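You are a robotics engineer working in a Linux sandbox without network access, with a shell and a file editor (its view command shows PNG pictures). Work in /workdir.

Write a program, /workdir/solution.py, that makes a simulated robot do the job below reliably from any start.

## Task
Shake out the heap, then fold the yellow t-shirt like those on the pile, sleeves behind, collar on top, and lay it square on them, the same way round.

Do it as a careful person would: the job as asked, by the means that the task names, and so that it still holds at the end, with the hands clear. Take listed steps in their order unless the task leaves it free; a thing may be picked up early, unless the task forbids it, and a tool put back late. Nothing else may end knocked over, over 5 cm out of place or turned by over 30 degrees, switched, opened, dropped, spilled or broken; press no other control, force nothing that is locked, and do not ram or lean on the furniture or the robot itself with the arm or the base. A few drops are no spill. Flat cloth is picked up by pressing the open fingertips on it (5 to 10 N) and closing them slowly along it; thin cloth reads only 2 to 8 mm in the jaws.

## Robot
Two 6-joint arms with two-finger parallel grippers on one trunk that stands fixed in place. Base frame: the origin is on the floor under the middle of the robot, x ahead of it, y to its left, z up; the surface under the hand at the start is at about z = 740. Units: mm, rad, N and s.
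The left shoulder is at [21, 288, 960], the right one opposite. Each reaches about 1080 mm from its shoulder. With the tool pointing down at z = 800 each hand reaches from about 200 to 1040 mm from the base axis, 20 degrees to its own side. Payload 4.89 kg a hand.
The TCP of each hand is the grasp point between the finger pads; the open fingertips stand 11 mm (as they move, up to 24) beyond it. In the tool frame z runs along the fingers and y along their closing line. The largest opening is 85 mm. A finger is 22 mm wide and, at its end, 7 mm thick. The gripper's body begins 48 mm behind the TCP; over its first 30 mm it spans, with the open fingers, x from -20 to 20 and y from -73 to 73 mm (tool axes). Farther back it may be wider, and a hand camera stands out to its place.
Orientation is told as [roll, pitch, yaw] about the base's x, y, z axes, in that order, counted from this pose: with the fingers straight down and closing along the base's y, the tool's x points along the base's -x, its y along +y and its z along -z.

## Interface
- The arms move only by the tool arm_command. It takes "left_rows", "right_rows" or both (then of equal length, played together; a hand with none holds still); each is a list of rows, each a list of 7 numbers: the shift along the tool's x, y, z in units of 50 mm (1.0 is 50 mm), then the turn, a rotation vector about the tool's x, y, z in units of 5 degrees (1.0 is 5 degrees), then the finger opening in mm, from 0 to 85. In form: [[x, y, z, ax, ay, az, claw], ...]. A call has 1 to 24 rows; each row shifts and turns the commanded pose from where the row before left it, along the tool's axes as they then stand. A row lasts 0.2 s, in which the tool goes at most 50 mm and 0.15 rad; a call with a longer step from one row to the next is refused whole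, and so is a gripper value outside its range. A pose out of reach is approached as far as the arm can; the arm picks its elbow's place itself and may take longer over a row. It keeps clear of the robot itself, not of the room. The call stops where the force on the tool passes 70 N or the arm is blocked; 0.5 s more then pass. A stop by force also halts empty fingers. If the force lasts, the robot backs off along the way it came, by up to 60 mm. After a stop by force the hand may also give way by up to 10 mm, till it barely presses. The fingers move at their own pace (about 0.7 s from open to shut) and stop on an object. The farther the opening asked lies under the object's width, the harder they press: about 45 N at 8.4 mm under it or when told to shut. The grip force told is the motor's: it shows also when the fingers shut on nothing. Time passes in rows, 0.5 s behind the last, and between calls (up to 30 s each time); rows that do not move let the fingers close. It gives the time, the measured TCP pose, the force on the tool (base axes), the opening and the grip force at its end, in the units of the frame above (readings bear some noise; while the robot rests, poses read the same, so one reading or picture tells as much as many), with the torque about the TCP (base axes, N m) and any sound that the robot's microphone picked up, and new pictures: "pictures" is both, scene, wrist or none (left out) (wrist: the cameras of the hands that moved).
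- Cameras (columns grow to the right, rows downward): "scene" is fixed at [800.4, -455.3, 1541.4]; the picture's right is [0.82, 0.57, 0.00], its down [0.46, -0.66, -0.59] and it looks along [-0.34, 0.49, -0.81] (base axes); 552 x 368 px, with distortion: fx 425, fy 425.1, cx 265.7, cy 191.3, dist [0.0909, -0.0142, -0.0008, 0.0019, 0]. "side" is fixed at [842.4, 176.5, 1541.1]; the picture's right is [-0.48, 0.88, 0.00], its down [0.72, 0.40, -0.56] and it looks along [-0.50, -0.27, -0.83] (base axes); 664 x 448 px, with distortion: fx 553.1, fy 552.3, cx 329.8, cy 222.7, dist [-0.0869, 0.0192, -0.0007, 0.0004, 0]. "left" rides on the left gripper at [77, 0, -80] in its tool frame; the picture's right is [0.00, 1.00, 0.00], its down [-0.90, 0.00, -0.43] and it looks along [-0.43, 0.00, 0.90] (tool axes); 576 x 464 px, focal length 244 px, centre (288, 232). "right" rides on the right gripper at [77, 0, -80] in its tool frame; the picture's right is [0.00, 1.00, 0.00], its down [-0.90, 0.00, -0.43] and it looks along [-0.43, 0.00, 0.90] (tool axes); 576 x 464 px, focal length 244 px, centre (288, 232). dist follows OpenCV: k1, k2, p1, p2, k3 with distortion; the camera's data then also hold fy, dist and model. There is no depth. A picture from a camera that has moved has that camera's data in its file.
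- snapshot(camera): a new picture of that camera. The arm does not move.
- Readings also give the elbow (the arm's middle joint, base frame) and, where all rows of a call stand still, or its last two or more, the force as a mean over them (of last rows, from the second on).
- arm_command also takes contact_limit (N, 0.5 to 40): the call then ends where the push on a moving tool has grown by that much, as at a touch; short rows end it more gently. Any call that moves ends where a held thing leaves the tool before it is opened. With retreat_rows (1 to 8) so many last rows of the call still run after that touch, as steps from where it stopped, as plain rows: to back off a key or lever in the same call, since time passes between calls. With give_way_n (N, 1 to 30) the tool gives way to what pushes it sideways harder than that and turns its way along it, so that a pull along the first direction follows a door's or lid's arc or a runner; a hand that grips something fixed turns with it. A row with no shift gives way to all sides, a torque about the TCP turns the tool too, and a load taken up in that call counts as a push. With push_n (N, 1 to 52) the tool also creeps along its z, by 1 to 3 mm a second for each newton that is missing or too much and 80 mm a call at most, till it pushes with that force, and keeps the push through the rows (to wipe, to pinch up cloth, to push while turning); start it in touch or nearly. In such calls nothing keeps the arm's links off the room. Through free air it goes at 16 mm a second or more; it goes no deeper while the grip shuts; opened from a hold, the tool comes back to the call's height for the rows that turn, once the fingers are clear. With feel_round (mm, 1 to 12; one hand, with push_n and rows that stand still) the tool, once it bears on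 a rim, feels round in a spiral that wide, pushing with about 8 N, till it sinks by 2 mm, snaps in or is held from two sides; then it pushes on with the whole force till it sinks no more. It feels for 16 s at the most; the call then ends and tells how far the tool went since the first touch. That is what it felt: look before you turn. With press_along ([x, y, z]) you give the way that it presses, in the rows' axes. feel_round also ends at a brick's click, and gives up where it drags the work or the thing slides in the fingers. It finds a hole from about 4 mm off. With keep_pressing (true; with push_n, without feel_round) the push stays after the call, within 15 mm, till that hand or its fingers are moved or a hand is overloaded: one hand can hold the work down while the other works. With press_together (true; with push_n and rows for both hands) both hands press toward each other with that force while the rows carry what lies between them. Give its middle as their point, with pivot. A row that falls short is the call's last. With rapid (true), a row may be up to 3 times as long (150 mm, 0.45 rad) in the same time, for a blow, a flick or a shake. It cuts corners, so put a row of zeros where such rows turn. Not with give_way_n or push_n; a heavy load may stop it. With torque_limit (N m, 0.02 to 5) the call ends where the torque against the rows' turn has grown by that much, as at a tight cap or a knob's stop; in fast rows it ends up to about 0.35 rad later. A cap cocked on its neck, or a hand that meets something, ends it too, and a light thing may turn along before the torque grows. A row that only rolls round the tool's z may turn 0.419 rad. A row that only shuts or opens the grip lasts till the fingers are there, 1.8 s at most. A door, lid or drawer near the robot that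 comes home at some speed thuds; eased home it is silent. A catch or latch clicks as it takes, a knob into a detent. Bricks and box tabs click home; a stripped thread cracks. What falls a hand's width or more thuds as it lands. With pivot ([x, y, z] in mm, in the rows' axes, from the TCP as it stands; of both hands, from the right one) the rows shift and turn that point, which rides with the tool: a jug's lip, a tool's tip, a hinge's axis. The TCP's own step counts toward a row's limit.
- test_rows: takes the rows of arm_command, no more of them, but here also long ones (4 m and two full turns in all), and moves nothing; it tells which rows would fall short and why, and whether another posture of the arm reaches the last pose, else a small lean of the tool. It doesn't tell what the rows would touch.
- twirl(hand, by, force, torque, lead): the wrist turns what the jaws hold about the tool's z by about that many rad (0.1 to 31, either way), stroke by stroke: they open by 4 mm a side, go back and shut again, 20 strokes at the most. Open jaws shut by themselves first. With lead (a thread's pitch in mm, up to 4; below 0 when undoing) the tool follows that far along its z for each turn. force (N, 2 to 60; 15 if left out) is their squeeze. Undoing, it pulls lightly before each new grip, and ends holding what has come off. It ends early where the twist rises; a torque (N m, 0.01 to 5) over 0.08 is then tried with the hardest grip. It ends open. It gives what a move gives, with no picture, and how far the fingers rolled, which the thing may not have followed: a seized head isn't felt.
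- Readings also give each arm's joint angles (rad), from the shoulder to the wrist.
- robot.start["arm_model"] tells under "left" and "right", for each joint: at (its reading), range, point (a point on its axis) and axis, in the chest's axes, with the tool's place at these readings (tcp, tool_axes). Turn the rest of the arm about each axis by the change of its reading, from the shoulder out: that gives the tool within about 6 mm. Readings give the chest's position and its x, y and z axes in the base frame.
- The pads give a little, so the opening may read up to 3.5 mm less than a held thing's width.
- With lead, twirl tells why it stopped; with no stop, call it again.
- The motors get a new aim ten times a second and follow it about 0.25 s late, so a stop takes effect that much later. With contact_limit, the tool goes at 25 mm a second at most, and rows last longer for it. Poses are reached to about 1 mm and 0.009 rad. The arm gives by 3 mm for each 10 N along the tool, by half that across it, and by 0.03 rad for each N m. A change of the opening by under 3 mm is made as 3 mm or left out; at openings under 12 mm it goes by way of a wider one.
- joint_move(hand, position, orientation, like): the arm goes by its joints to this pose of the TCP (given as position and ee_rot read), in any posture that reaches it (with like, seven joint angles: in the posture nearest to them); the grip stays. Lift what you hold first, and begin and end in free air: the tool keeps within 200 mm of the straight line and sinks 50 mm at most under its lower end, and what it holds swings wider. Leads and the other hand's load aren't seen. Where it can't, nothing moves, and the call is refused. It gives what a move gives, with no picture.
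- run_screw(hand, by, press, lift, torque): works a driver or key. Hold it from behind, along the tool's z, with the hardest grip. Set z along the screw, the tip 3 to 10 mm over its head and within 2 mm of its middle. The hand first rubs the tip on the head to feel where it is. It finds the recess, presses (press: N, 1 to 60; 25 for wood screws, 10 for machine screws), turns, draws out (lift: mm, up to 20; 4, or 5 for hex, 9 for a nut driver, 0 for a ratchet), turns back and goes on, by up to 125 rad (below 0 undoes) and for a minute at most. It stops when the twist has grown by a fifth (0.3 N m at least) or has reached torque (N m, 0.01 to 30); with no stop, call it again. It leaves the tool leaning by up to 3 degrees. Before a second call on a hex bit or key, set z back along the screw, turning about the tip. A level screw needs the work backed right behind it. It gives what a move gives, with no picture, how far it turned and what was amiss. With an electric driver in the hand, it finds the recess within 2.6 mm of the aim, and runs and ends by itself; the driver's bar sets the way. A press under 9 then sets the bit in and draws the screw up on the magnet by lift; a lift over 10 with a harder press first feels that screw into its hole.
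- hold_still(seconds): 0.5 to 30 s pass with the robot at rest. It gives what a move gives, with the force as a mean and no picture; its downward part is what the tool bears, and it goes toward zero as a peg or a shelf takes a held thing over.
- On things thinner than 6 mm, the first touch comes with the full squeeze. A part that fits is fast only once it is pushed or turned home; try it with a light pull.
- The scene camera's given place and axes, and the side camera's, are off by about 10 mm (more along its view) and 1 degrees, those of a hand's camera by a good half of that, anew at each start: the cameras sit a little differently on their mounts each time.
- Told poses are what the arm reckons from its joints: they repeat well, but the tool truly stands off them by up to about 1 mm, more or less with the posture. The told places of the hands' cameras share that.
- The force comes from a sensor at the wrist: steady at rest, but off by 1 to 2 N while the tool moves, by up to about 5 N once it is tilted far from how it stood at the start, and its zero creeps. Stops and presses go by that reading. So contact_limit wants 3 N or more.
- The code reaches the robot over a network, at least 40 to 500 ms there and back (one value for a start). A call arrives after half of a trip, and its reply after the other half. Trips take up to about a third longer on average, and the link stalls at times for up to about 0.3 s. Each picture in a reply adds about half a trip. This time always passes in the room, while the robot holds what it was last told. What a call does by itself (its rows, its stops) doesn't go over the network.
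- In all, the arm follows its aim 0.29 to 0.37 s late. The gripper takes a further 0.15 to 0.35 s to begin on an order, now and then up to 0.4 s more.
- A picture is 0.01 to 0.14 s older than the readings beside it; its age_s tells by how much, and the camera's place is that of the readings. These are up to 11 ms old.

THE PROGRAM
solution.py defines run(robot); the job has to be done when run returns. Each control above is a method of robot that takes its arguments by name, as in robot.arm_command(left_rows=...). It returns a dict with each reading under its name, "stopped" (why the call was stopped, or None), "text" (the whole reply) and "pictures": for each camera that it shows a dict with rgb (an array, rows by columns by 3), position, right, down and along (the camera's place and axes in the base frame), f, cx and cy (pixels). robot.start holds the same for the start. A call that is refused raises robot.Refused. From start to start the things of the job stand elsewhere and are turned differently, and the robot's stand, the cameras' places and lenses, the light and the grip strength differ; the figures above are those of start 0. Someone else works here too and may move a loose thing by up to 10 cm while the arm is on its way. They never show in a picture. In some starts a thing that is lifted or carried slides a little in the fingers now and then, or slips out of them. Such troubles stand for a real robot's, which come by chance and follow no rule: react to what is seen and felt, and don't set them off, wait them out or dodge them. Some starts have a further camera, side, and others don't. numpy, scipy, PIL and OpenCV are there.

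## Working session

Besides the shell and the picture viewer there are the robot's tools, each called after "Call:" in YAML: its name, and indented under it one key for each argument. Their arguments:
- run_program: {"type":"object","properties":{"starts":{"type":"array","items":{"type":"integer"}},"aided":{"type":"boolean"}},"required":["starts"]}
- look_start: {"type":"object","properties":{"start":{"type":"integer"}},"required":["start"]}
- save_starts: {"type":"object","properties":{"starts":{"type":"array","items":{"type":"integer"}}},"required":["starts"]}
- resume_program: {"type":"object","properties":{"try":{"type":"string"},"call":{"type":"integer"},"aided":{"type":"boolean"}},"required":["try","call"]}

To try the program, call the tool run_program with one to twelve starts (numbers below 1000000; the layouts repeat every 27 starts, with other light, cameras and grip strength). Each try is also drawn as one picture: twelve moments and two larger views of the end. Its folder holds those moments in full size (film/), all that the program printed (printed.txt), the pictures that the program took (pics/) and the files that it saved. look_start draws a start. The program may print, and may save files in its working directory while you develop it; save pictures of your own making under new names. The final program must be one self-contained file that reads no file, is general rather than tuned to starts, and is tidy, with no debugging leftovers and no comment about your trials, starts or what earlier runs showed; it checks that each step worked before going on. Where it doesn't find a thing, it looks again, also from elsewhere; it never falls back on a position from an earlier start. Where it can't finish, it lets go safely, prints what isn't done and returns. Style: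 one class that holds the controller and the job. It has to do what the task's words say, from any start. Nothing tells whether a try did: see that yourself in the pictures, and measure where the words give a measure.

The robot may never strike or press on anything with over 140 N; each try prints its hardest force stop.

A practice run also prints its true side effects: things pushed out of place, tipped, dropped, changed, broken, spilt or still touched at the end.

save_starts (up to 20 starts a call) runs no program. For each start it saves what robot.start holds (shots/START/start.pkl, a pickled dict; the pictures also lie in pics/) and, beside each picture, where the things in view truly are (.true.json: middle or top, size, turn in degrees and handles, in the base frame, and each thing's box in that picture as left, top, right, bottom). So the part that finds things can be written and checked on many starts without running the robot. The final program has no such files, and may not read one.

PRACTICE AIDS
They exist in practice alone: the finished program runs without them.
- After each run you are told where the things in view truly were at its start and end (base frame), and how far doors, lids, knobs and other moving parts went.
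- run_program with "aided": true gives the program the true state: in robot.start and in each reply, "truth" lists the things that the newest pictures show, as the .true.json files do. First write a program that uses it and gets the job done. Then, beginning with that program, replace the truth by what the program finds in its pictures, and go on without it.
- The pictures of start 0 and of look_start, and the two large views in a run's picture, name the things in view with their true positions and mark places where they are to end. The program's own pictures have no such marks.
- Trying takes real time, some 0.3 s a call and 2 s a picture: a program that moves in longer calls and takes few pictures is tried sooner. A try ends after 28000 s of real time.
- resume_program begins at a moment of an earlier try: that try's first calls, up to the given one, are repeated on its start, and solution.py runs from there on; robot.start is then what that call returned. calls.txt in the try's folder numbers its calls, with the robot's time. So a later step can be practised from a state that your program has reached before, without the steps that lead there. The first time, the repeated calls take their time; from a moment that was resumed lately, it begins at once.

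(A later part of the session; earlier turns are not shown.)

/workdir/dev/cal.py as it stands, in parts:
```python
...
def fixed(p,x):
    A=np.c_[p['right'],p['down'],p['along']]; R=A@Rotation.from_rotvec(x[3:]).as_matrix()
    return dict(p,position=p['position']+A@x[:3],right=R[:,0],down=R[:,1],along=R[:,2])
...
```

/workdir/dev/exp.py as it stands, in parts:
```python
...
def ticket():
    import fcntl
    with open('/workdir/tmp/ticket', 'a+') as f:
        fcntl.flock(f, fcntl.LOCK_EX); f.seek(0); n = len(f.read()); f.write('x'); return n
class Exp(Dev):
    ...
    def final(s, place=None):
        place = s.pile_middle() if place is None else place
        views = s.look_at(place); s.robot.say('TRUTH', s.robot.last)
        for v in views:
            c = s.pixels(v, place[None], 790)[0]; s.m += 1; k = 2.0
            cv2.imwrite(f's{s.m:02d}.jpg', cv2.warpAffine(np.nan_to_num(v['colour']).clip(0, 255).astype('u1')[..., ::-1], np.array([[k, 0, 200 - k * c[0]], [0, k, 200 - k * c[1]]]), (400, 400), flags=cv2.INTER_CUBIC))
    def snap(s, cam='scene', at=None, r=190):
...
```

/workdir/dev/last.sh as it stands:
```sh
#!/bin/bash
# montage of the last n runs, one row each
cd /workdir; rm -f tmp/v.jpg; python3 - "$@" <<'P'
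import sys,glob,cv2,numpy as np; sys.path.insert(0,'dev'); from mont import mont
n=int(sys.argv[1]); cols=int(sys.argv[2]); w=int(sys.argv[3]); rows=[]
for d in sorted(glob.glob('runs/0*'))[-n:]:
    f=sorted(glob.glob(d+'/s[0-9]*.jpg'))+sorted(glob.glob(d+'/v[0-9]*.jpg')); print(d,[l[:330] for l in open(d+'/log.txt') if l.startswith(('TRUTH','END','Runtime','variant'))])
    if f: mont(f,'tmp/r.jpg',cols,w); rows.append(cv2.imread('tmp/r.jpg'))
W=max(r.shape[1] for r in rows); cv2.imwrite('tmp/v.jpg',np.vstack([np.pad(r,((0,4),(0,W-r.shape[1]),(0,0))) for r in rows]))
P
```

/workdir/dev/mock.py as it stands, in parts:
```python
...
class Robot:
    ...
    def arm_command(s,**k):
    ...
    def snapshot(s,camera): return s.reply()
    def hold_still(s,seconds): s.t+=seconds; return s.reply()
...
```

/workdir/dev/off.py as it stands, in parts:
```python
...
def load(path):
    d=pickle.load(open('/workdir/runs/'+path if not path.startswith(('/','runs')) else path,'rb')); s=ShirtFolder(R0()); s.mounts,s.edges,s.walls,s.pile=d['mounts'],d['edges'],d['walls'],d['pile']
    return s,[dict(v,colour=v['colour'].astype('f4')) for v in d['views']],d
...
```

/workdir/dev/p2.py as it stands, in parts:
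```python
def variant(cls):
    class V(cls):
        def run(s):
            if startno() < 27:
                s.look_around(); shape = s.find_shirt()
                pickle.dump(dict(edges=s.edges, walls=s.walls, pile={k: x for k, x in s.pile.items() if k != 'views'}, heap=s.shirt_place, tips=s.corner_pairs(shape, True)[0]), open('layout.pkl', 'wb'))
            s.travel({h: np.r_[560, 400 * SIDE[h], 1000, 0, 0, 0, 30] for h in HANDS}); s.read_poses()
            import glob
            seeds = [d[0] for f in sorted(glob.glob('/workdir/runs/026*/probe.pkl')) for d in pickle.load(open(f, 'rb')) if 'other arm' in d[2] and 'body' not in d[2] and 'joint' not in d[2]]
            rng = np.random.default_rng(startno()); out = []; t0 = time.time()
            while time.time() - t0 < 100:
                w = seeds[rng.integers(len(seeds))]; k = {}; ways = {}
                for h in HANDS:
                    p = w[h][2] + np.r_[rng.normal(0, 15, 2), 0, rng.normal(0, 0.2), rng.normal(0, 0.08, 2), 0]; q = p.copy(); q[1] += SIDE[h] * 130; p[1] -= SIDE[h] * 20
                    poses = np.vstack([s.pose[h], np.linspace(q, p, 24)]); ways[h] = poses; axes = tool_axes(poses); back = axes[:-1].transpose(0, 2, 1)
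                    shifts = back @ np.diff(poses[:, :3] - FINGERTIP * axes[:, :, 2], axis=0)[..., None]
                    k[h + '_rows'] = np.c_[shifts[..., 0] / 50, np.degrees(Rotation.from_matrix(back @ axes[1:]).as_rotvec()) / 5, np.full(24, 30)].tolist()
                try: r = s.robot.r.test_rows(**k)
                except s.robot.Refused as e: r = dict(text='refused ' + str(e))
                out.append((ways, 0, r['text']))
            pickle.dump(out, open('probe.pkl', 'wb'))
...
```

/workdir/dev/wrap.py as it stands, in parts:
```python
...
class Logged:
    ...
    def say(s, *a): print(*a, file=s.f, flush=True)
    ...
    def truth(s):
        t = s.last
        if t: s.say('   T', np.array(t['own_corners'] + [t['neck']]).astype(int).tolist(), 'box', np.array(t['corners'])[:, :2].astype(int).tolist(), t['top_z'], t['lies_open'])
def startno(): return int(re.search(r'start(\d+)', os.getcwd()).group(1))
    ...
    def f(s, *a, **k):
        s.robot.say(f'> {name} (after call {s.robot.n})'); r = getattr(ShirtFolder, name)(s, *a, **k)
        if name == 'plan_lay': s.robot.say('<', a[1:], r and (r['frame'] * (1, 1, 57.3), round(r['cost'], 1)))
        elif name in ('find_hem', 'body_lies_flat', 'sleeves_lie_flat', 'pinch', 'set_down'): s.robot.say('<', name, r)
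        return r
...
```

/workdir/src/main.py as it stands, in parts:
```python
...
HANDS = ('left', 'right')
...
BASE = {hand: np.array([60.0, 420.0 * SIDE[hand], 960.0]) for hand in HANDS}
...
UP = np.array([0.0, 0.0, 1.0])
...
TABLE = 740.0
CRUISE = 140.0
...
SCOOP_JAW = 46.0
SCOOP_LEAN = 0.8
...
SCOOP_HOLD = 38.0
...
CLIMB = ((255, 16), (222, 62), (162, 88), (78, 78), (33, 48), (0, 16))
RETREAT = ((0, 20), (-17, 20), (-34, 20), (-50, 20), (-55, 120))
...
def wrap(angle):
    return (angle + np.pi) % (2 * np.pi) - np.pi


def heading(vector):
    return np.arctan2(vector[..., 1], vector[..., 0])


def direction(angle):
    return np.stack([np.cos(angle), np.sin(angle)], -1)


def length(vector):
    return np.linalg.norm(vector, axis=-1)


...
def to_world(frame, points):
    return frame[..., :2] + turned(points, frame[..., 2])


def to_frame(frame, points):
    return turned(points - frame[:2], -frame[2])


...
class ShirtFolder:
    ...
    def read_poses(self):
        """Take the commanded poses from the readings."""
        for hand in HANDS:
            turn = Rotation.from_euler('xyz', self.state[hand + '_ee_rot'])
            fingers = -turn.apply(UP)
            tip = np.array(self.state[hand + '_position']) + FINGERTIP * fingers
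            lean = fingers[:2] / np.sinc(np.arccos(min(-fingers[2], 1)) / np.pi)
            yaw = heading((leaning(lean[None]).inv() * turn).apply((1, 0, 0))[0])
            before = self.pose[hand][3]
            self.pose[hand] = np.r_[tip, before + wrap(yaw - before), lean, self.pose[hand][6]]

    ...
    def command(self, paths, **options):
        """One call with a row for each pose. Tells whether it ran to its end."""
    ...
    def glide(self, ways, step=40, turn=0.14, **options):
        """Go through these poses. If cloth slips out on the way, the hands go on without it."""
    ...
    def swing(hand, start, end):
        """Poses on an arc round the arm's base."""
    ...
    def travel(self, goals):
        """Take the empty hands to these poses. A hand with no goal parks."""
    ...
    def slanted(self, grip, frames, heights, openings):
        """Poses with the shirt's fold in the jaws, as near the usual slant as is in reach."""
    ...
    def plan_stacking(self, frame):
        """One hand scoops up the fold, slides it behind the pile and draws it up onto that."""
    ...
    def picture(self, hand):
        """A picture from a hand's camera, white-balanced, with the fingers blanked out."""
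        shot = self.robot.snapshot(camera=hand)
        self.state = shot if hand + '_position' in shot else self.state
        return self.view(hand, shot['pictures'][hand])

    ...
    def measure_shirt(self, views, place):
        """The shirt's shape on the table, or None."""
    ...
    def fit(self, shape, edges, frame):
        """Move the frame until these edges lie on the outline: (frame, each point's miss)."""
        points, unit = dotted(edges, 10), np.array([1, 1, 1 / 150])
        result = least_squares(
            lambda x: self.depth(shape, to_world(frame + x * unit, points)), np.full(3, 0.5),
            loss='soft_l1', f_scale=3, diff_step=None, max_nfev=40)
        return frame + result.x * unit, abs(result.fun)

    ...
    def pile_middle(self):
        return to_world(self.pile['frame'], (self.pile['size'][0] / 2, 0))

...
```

View /workdir/tmp/v.jpg

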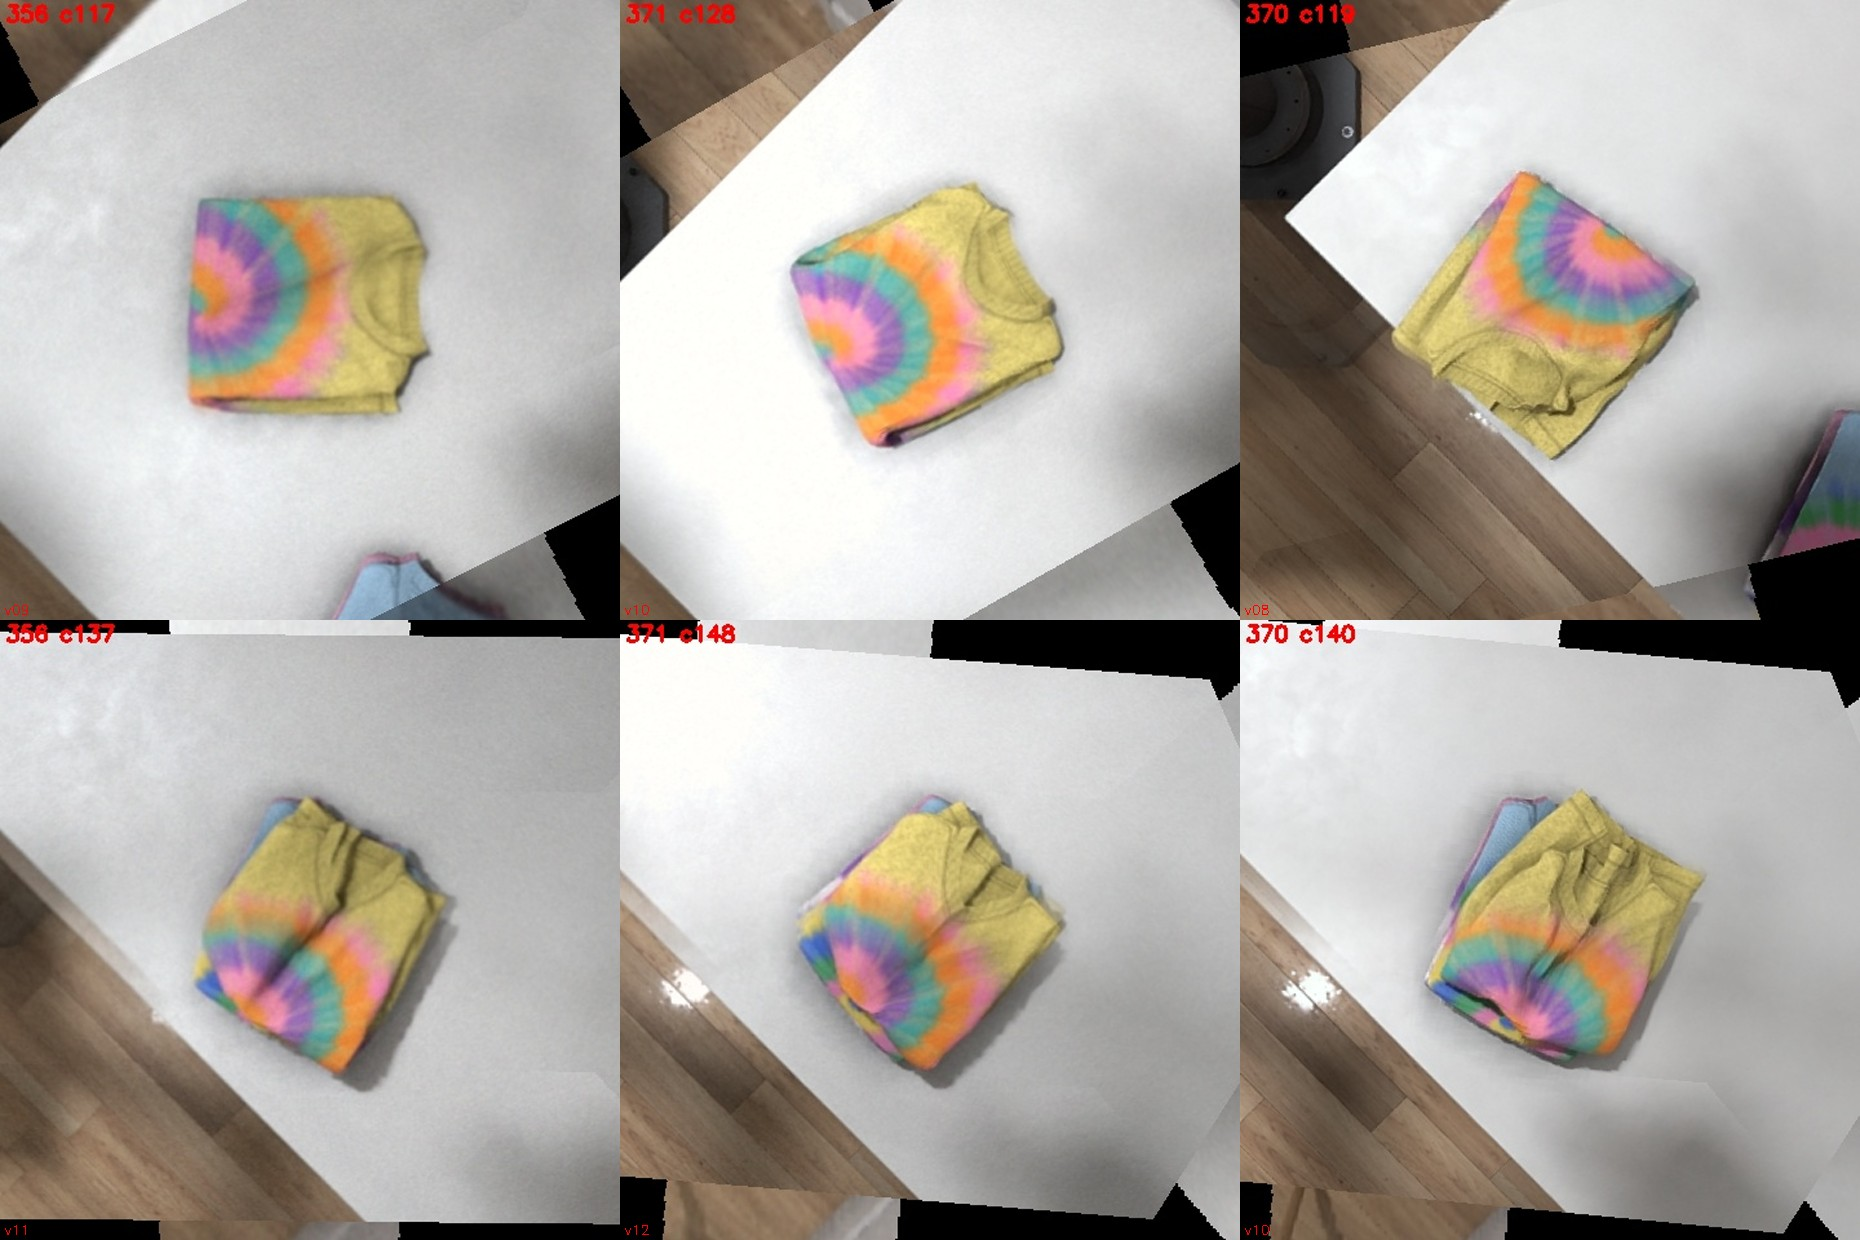

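```bash
cd /workdir
cat > dev/exp2.py <<'E'

# ---- transfer experiments
def ticket():
    import fcntl
    with open('/workdir/tmp/ticket', 'a+') as f:
        fcntl.flock(f, fcntl.LOCK_EX); f.seek(0); n = len(f.read()); f.write('x'); return n
class Exp(Dev):
    m = 0
    def restore(s, path, pile_path=None):
        d = pickle.load(open('/workdir/runs/' + path, 'rb')); s.mounts, s.edges, s.walls, s.pile = d['mounts'], d['edges'], d['walls'], d['pile']
        s.shirt_place = d['place']; views = [dict(v, colour=v['colour'].astype('f4')) for v in d['views']]
        s.state = s.robot.hold_still(seconds=0.5)
        for h in HANDS:
            s.read_poses(); out = heading(s.pose[h][:2] - BASE[h][:2]); s.pose[h][3] = out + wrap(s.pose[h][3] - out); s.pose[h][6] = 85
        return s.measure_shirt(views, d['place'])
    def shot(s, cam, at, r=170, tag=''):
        p = s.robot.snapshot(camera=cam)['pictures'][cam]; s.m += 1
        v = np.array(at) - p['position']; v /= length(v); dist = length(np.array(at) - p['position'])
        right = np.cross(v, UP) if abs(v[2]) < 0.93 else np.r_[direction(s.pile['frame'][2] - np.pi / 2), 0]; right -= v * (right @ v); right /= length(right); down = np.cross(v, right)
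        u = np.linspace(-r, r, 400) / dist; rays = v + u[None, :, None] * right + u[:, None, None] * down
        q = rays @ np.c_[p['right'], p['down'], p['along']]; px = (q[..., :2] / q[..., 2:] * p['f'] + (p['cx'], p['cy'])).astype('f4')
        im = cv2.remap(p['rgb'][..., ::-1].copy(), px, None, cv2.INTER_CUBIC); cv2.putText(im, tag, (4, 16), 0, 0.55, (0, 0, 255), 2); cv2.imwrite(f's{s.m:02d}.jpg', im)
    def eye(s, at, yaw, dist=380, up=150, hand='left'):
        lean = 0.8; d = direction(yaw)
        s.glide({hand: s.swing(hand, s.pose[hand], np.r_[at[:2] - dist * d, at[2] + up, yaw, lean * d, 85])[1::2]}, 90, 0.35, rapid=True)
    def final(s, tag='', hand='right'):
        c = s.pile_middle(); yaw = s.pile['frame'][2]; out = heading(c - BASE[hand][:2]); 
        if abs(wrap(yaw - out)) > 2: yaw += np.pi
        yaw = out + wrap(yaw - out)
        s.travel({hand: np.r_[c - 70 * direction(yaw), TABLE + 290, yaw, 0.15 * direction(yaw), 85], **{h: s.pose[h] for h in HANDS if h != hand}}); s.state = s.robot.hold_still(seconds=0.5)
        s.shot(hand, np.r_[c, 800], 160, tag); r = s.robot.r.arm_command(**{hand + '_rows': [[0, 0, 0, 0, 0, 0, 85]]}, pictures='wrist')
        for t in r.get('truth', []):
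            if 'yellow' in t['name']: s.robot.say('TRUTH', tag, 'top', t['top_z'], 'box', to_frame(s.pile['frame'], np.array(t['corners'])[:, :2]).round().tolist(), 'own', to_frame(s.pile['frame'], np.array(t['own_corners'] + [t['neck']])[:, :2]).round().tolist(), 'z', t['centre'][2])
            elif 'blue' in t['name']: s.robot.say('TRUTH blue', t['centre'], t.get('yaw_deg', t.get('yaw')))
    def spread(s, spots, hand='right', w0=40, push=3, w1=85):
        for k, spot in enumerate(spots):
            c = to_world(s.pile['frame'], spot); out = heading(c - BASE[hand][:2]); yaw = min((s.pile['frame'][2] + j * np.pi for j in range(-2, 3)), key=lambda a: abs(a - out))
            p = np.r_[c, s.pile['top'] + 80, yaw, 0, 0, w0]
            s.travel({hand: p, **{h: s.pose[h] for h in HANDS if h != hand}}) if k == 0 else s.glide({hand: [p]})
            p[2] = s.pile['top'] + 22; s.glide({hand: [p]})
            rows = np.tile(p, (7, 1)); rows[4:, 6] = w1; s.command({hand: rows}, push_n=push); s.read_poses()
            p = s.pose[hand].copy(); p[2] += 70; s.glide({hand: [p]})
E
cat > dev/x4.py <<'E'
def variant(cls):
    class V(Exp):
        def run(s):
            shape = s.restore('029_start356/v09.pkl'); half = s.pile['size'][1] / 2
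            frame = s.fit(shape, [[(170, half), (0, half), (0, -half), (170, -half)]], np.array([660, -60, 0.0]))[0]
            hand = 'right'; poses = s.plan_stacking(frame)[1][hand]; n = len(CLIMB) + len(RETREAT); here = lambda: s.pose[hand][:3] + np.r_[60 * direction(heading(s.pose[hand][4:6])), -10]
            s.travel({hand: poses[0]}); s.eye(np.array([770, -60, 760]), -1.2, 330, 190)
            s.glide({hand: poses[1:2]}); s.glide({hand: poses[2:3]}, 10); s.shot('left', here(), tag='in')
            s.glide({hand: poses[3:4]}); s.shot('left', here(), tag='shut')
            s.glide({hand: poses[4:-n - 3]}, 35); s.shot('left', here(), tag='slid')
            s.glide({hand: poses[-n - 3:-n + 1]}, 35); s.eye(np.array([930, -300, 780]), -0.75, 360, 150); s.shot('left', here(), tag='behind')
            for k in range(1, len(CLIMB)): s.glide({hand: poses[-n + k][None]}, 35); s.shot('left', here(), tag=f'climb{k}')
            s.glide({hand: poses[-len(RETREAT):][:1]}); s.glide({hand: poses[1 - len(RETREAT):]}, 30); s.shot('left', np.r_[s.pile_middle(), 790], tag='left')
            s.travel({hand: s.pose[hand]}); s.final('landed')
            s.spread([(170, 0), (115, 0), (55, 0)]); s.final('spread')
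    return V
E
cat src/main.py dev/wrap.py dev/exp2.py dev/x4.py > solution.py; sed -n 120,124p runs/029_start356/calls.txt
```

```text
120 235.8 s snapshot
121 239.0 s arm_command
122 240.1 s hold_still
123 240.2 s snapshot
124 243.8 s arm_command
```

Call:
resume_program:
  try: "029_start356"
  call: 123
  aided: true

```text
start 356: the program ran to its end; ended at 303 s after 47 calls; force stops 0; side effects: none; picture: runs/031_start356/film.png
truly, at the start (base frame, mm): yellow tie-dyed t-shirt middle [646.0, 0.0, 774.0], its own corners (two of the hem, then the upper outer ends) [[704.0, 55.0, 742.0], [655.0, 2.0, 741.0], [548.0, 46.0, 741.0], [736.0, -26.0, 741.0]], the middle of its top edge [563.0, -36.0, 748.0], 20% lying open
truly, at the end (base frame, mm): yellow tie-dyed t-shirt middle [846.0, -437.0, 797.0], its own corners (two of the hem, then the upper outer ends) [[868.0, -318.0, 790.0], [939.0, -393.0, 785.0], [891.0, -465.0, 790.0], [774.0, -399.0, 796.0]], the middle of its top edge [908.0, -340.0, 783.0], 28% lying open; folded blue t-shirt middle [856.0, -427.0, 771.0], turned -29.0 degrees; folded pink t-shirt middle [857.0, -417.0, 750.0], turned -30.0 degrees
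```

```bash
cd /workdir; dev/last.sh 1 4 440
```

```text
runs/031_start356 ['TRUTH landed top 827.0 box [[57.0, 85.0], [-0.0, -91.0], [198.0, -102.0], [216.0, 78.0]] own [[210.0, 38.0], [184.0, -55.0], [98.0, -53.0], [92.0, 69.0], [213.0, -3.0]] z 798.0\n', 'TRUTH blue [856.0, -427.0, 771.0] -29.0\n', 'TRUTH spread top 823.0 box [[62.0, 100.0], [-6.0, -78.0], [193.0, -103.0], [221.0, 79.0]] own [[214.0, 43.0], [183.0, -55.0], [96.0, -48.0], [97.0, 86.0], [214.0, -2.0]] z 797.0\n', 'TRUTH blue [856.0, -427.0, 771.0] -29.0\n', 'END real 306\n']
```

View /workdir/tmp/v.jpg

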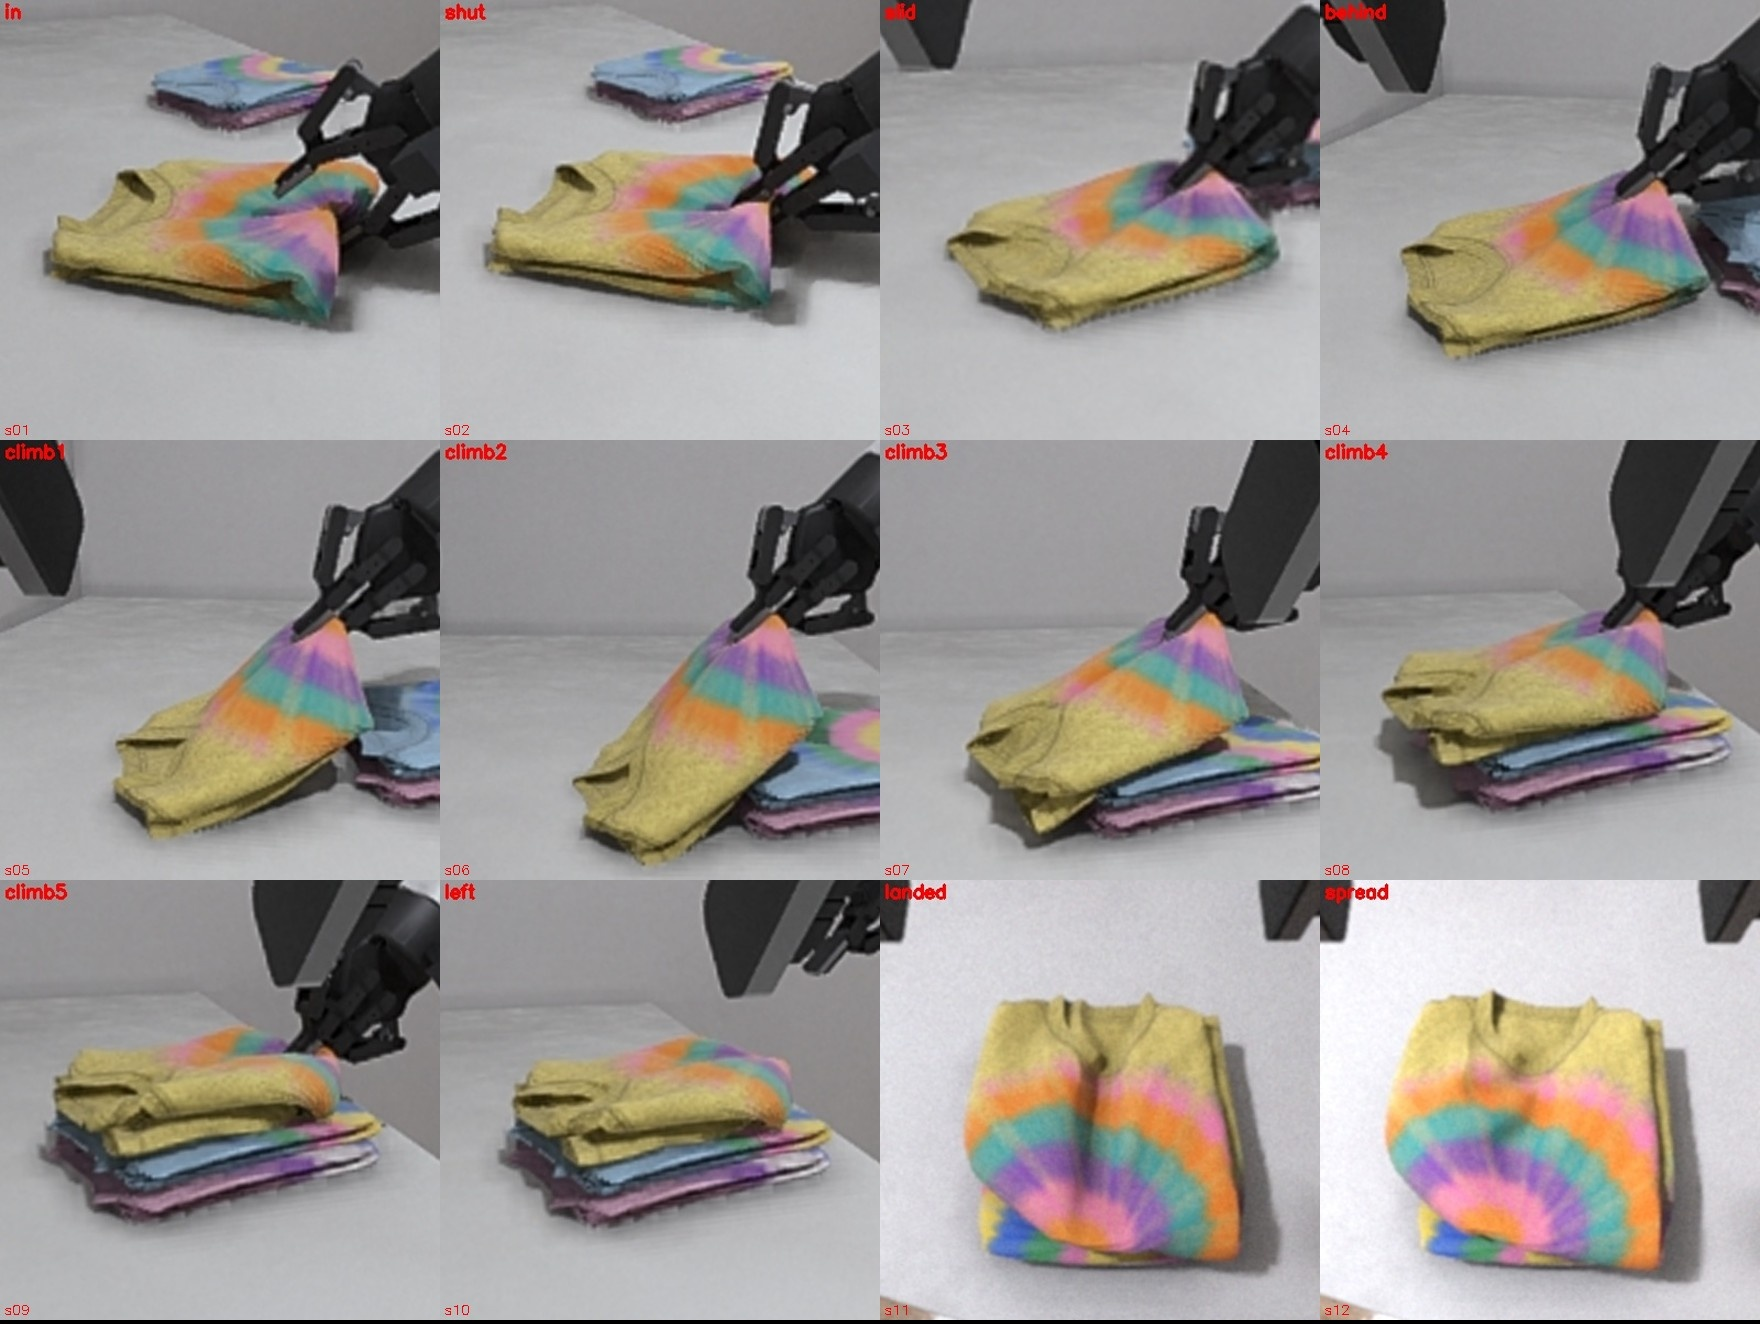

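```bash
cd /workdir; cat >> dev/exp2.py <<'E'
    def start356(s):
        shape = s.restore('029_start356/v09.pkl'); half = s.pile['size'][1] / 2
        return s.fit(shape, [[(170, half), (0, half), (0, -half), (170, -half)]], np.array([660, -60, 0.0]))[0]
    def at(s, frames, heights, openings, hold, skew, roll=-1, hand='right'):
        frames = np.array(frames, float).reshape(-1, 3); f = np.c_[to_world(frames, np.array(hold) - (SCOOP_HOLD, 0)), frames[:, 2]]
        c, p = s.slanted((hand, skew, roll), f, np.array(heights, float) + 0 * f[:, 0], np.array(openings, float) + 0 * f[:, 0])
        p[:, 3] += s.pose[hand][3] + wrap(p[0, 3] - s.pose[hand][3]) - p[0, 3] if s.pose[hand][6] < 50 else 0
        s.robot.say('at cost', c, length(p[:, 4:6]).round(2).tolist()); return p
    def onpile(s, a, u, turn=0): return np.r_[to_world(s.pile['frame'], (a, u)), s.pile['frame'][2] + turn]
    def take(s, frame, hold, skew, run=50, roll=-1, hand='right'):
        z = (SCOOP_JAW / 2 + 7) * np.sin(SCOOP_LEAN) - 2; out = np.r_[frame[:2] - run * direction(frame[2] + skew), frame[2]]
        p = s.at([out, out, frame, frame], [CRUISE, z, z, 13], [SCOOP_JAW] * 3 + [0], hold, skew, roll)
        s.travel({hand: p[0]}); s.glide({hand: p[1:2]}); s.glide({hand: p[2:3]}, 10); s.glide({hand: p[3:4]})
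    def leave(s, hold, skew, roll=-1, hand='right', goal=None):
        top = s.pile['top'] - TABLE; g = s.onpile(0, 0) if goal is None else goal; back = lambda d: np.r_[g[:2] - d * direction(g[2] + skew), g[2]]
        p = s.at([g, back(25), back(52), back(56)], top + np.array([20, 20, 20, 120]), 30, hold, skew, roll)
        s.glide({hand: p[:1]}); s.glide({hand: p[1:]}, 30)
    def here(s, hand='right'): return s.pose[hand][:3] + np.r_[70 * direction(heading(s.pose[hand][4:6])), -10]
    def between(s, a, b, n=5):
        half = np.array([111, 0]); f = np.linspace(np.r_[to_world(a, half), a[2]], np.r_[to_world(b, half), a[2] + wrap(b[2] - a[2])], n + 1)[1:]; f[:, :2] = to_world(f, -half); return f
E
cat > dev/x5.py <<'E'
def variant(cls):
    k = ticket()
    class V(Exp):
        def run(s):
            frame = s.start356(); hand = 'right'; top = s.pile['top'] - TABLE; s.robot.say('variant', k, frame, to_frame(s.pile['frame'], frame[:2]))
            if k == 0:
                hold, skew = (26, -66), 0.6
                s.take(frame, hold, skew); s.eye(np.array([770, -60, 760]), -1.2, 330, 190); s.shot('left', s.here(), tag='shut')
                s.glide({hand: s.at(s.between(frame, s.onpile(250, 200)), [13, 13, 20, 35, top + 25], 0, hold, skew)}, 35); s.eye(np.array([860, -300, 780]), -0.9, 380, 170); s.shot('left', s.here(), tag='behind')
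                for t, h in ((0.75, 32), (0.5, 30), (0.25, 22), (0, 15)):
                    s.glide({hand: s.at([s.onpile(230 * t, 185 * t)], top + h, 0, hold, skew)}, 30); s.shot('left', s.here(), tag=f'{t}')
                s.leave(hold, skew)
            else:
                hold, skew = (32, 0), 0
                s.take(frame, hold, skew, 42)
                s.glide({hand: s.at(np.vstack([s.between(frame, s.onpile(290, 60), 4), s.onpile(260, 0)]), [13, 13, 13, 30, top + 16], 0, hold, skew)}, 35); s.eye(np.array([860, -400, 780]), -0.5, 380, 170); s.shot('left', s.here(), tag='behind')
                for path in ([(222, 0, 62), (162, 0, 82)], [(100, 20, 72), (60, 45, 52)], [(30, 70, 16)], [(10, 30, 15)], [(0, 0, 15)]):
                    s.glide({hand: s.at([s.onpile(a, u) for a, u, h in path], [top + h for a, u, h in path], 0, hold, skew)}, 25); s.shot('left', s.here(), tag=f'{path[-1]}')
                s.leave(hold, skew)
            s.shot('left', np.r_[s.pile_middle(), 790], tag='left'); s.travel({hand: s.pose[hand]}); s.final('landed')
    return V
E
rm -f tmp/ticket; cat src/main.py dev/wrap.py dev/exp2.py dev/x5.py > solution.py
```

```text
(no output)
```

Call:
resume_program:
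  try: "029_start356"
  call: 123
  aided: true

```text
start 356: the program ran to its end; ended at 276 s after 26 calls; force stops 0; side effects: none; picture: runs/032_start356/film.png
truly, at the start (base frame, mm): yellow tie-dyed t-shirt middle [646.0, 0.0, 774.0], its own corners (two of the hem, then the upper outer ends) [[704.0, 55.0, 742.0], [655.0, 2.0, 741.0], [548.0, 46.0, 741.0], [736.0, -26.0, 741.0]], the middle of its top edge [563.0, -36.0, 748.0], 20% lying open
truly, at the end (base frame, mm): yellow tie-dyed t-shirt middle [842.0, -438.0, 781.0], its own corners (two of the hem, then the upper outer ends) [[836.0, -317.0, 751.0], [921.0, -384.0, 765.0], [890.0, -453.0, 790.0], [769.0, -422.0, 754.0]], the middle of its top edge [898.0, -343.0, 756.0], 29% lying open; folded blue t-shirt middle [870.0, -502.0, 771.0], turned -29.0 degrees; folded pink t-shirt middle [867.0, -473.0, 750.0], turned -30.0 degrees
```

Call:
resume_program:
  try: "029_start356"
  call: 123
  aided: true

```text
start 356: the program ran to its end; ended at 278 s after 26 calls; force stops 0; side effects: none; picture: runs/033_start356/film.png
truly, at the start (base frame, mm): yellow tie-dyed t-shirt middle [646.0, 0.0, 774.0], its own corners (two of the hem, then the upper outer ends) [[704.0, 55.0, 742.0], [655.0, 2.0, 741.0], [548.0, 46.0, 741.0], [736.0, -26.0, 741.0]], the middle of its top edge [563.0, -36.0, 748.0], 20% lying open
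truly, at the end (base frame, mm): yellow tie-dyed t-shirt middle [806.0, -445.0, 782.0], its own corners (two of the hem, then the upper outer ends) [[761.0, -328.0, 758.0], [870.0, -361.0, 786.0], [857.0, -445.0, 790.0], [744.0, -450.0, 749.0]], the middle of its top edge [807.0, -334.0, 769.0], 28% lying open; folded blue t-shirt middle [869.0, -468.0, 771.0], turned -7.0 degrees; folded pink t-shirt middle [871.0, -462.0, 750.0], turned -8.0 degrees
```

```bash
cd /workdir; dev/last.sh 2 4 440
```

```text
runs/032_start356 ['variant 0 [652. -63.  -0.] [331.  356.2]\n', 'TRUTH landed top 811.0 box [[4.0, 92.0], [6.0, -96.0], [199.0, -81.0], [195.0, 112.0]] own [[199.0, 72.0], [182.0, -35.0], [106.0, -42.0], [75.0, 79.0], [206.0, 5.0]] z 781.0\n', 'TRUTH blue [870.0, -502.0, 771.0] -29.0\n', 'END real 169\n']
runs/033_start356 ['variant 1 [652. -63.  -0.] [331.  356.2]\n', 'TRUTH landed top 817.0 box [[-24.0, 57.0], [23.0, -86.0], [210.0, -12.0], [116.0, 161.0]] own [[153.0, 132.0], [177.0, 21.0], [97.0, -9.0], [38.0, 87.0], [170.0, 89.0]] z 782.0\n', 'TRUTH blue [869.0, -468.0, 771.0] -7.0\n', 'END real 297\n']
```

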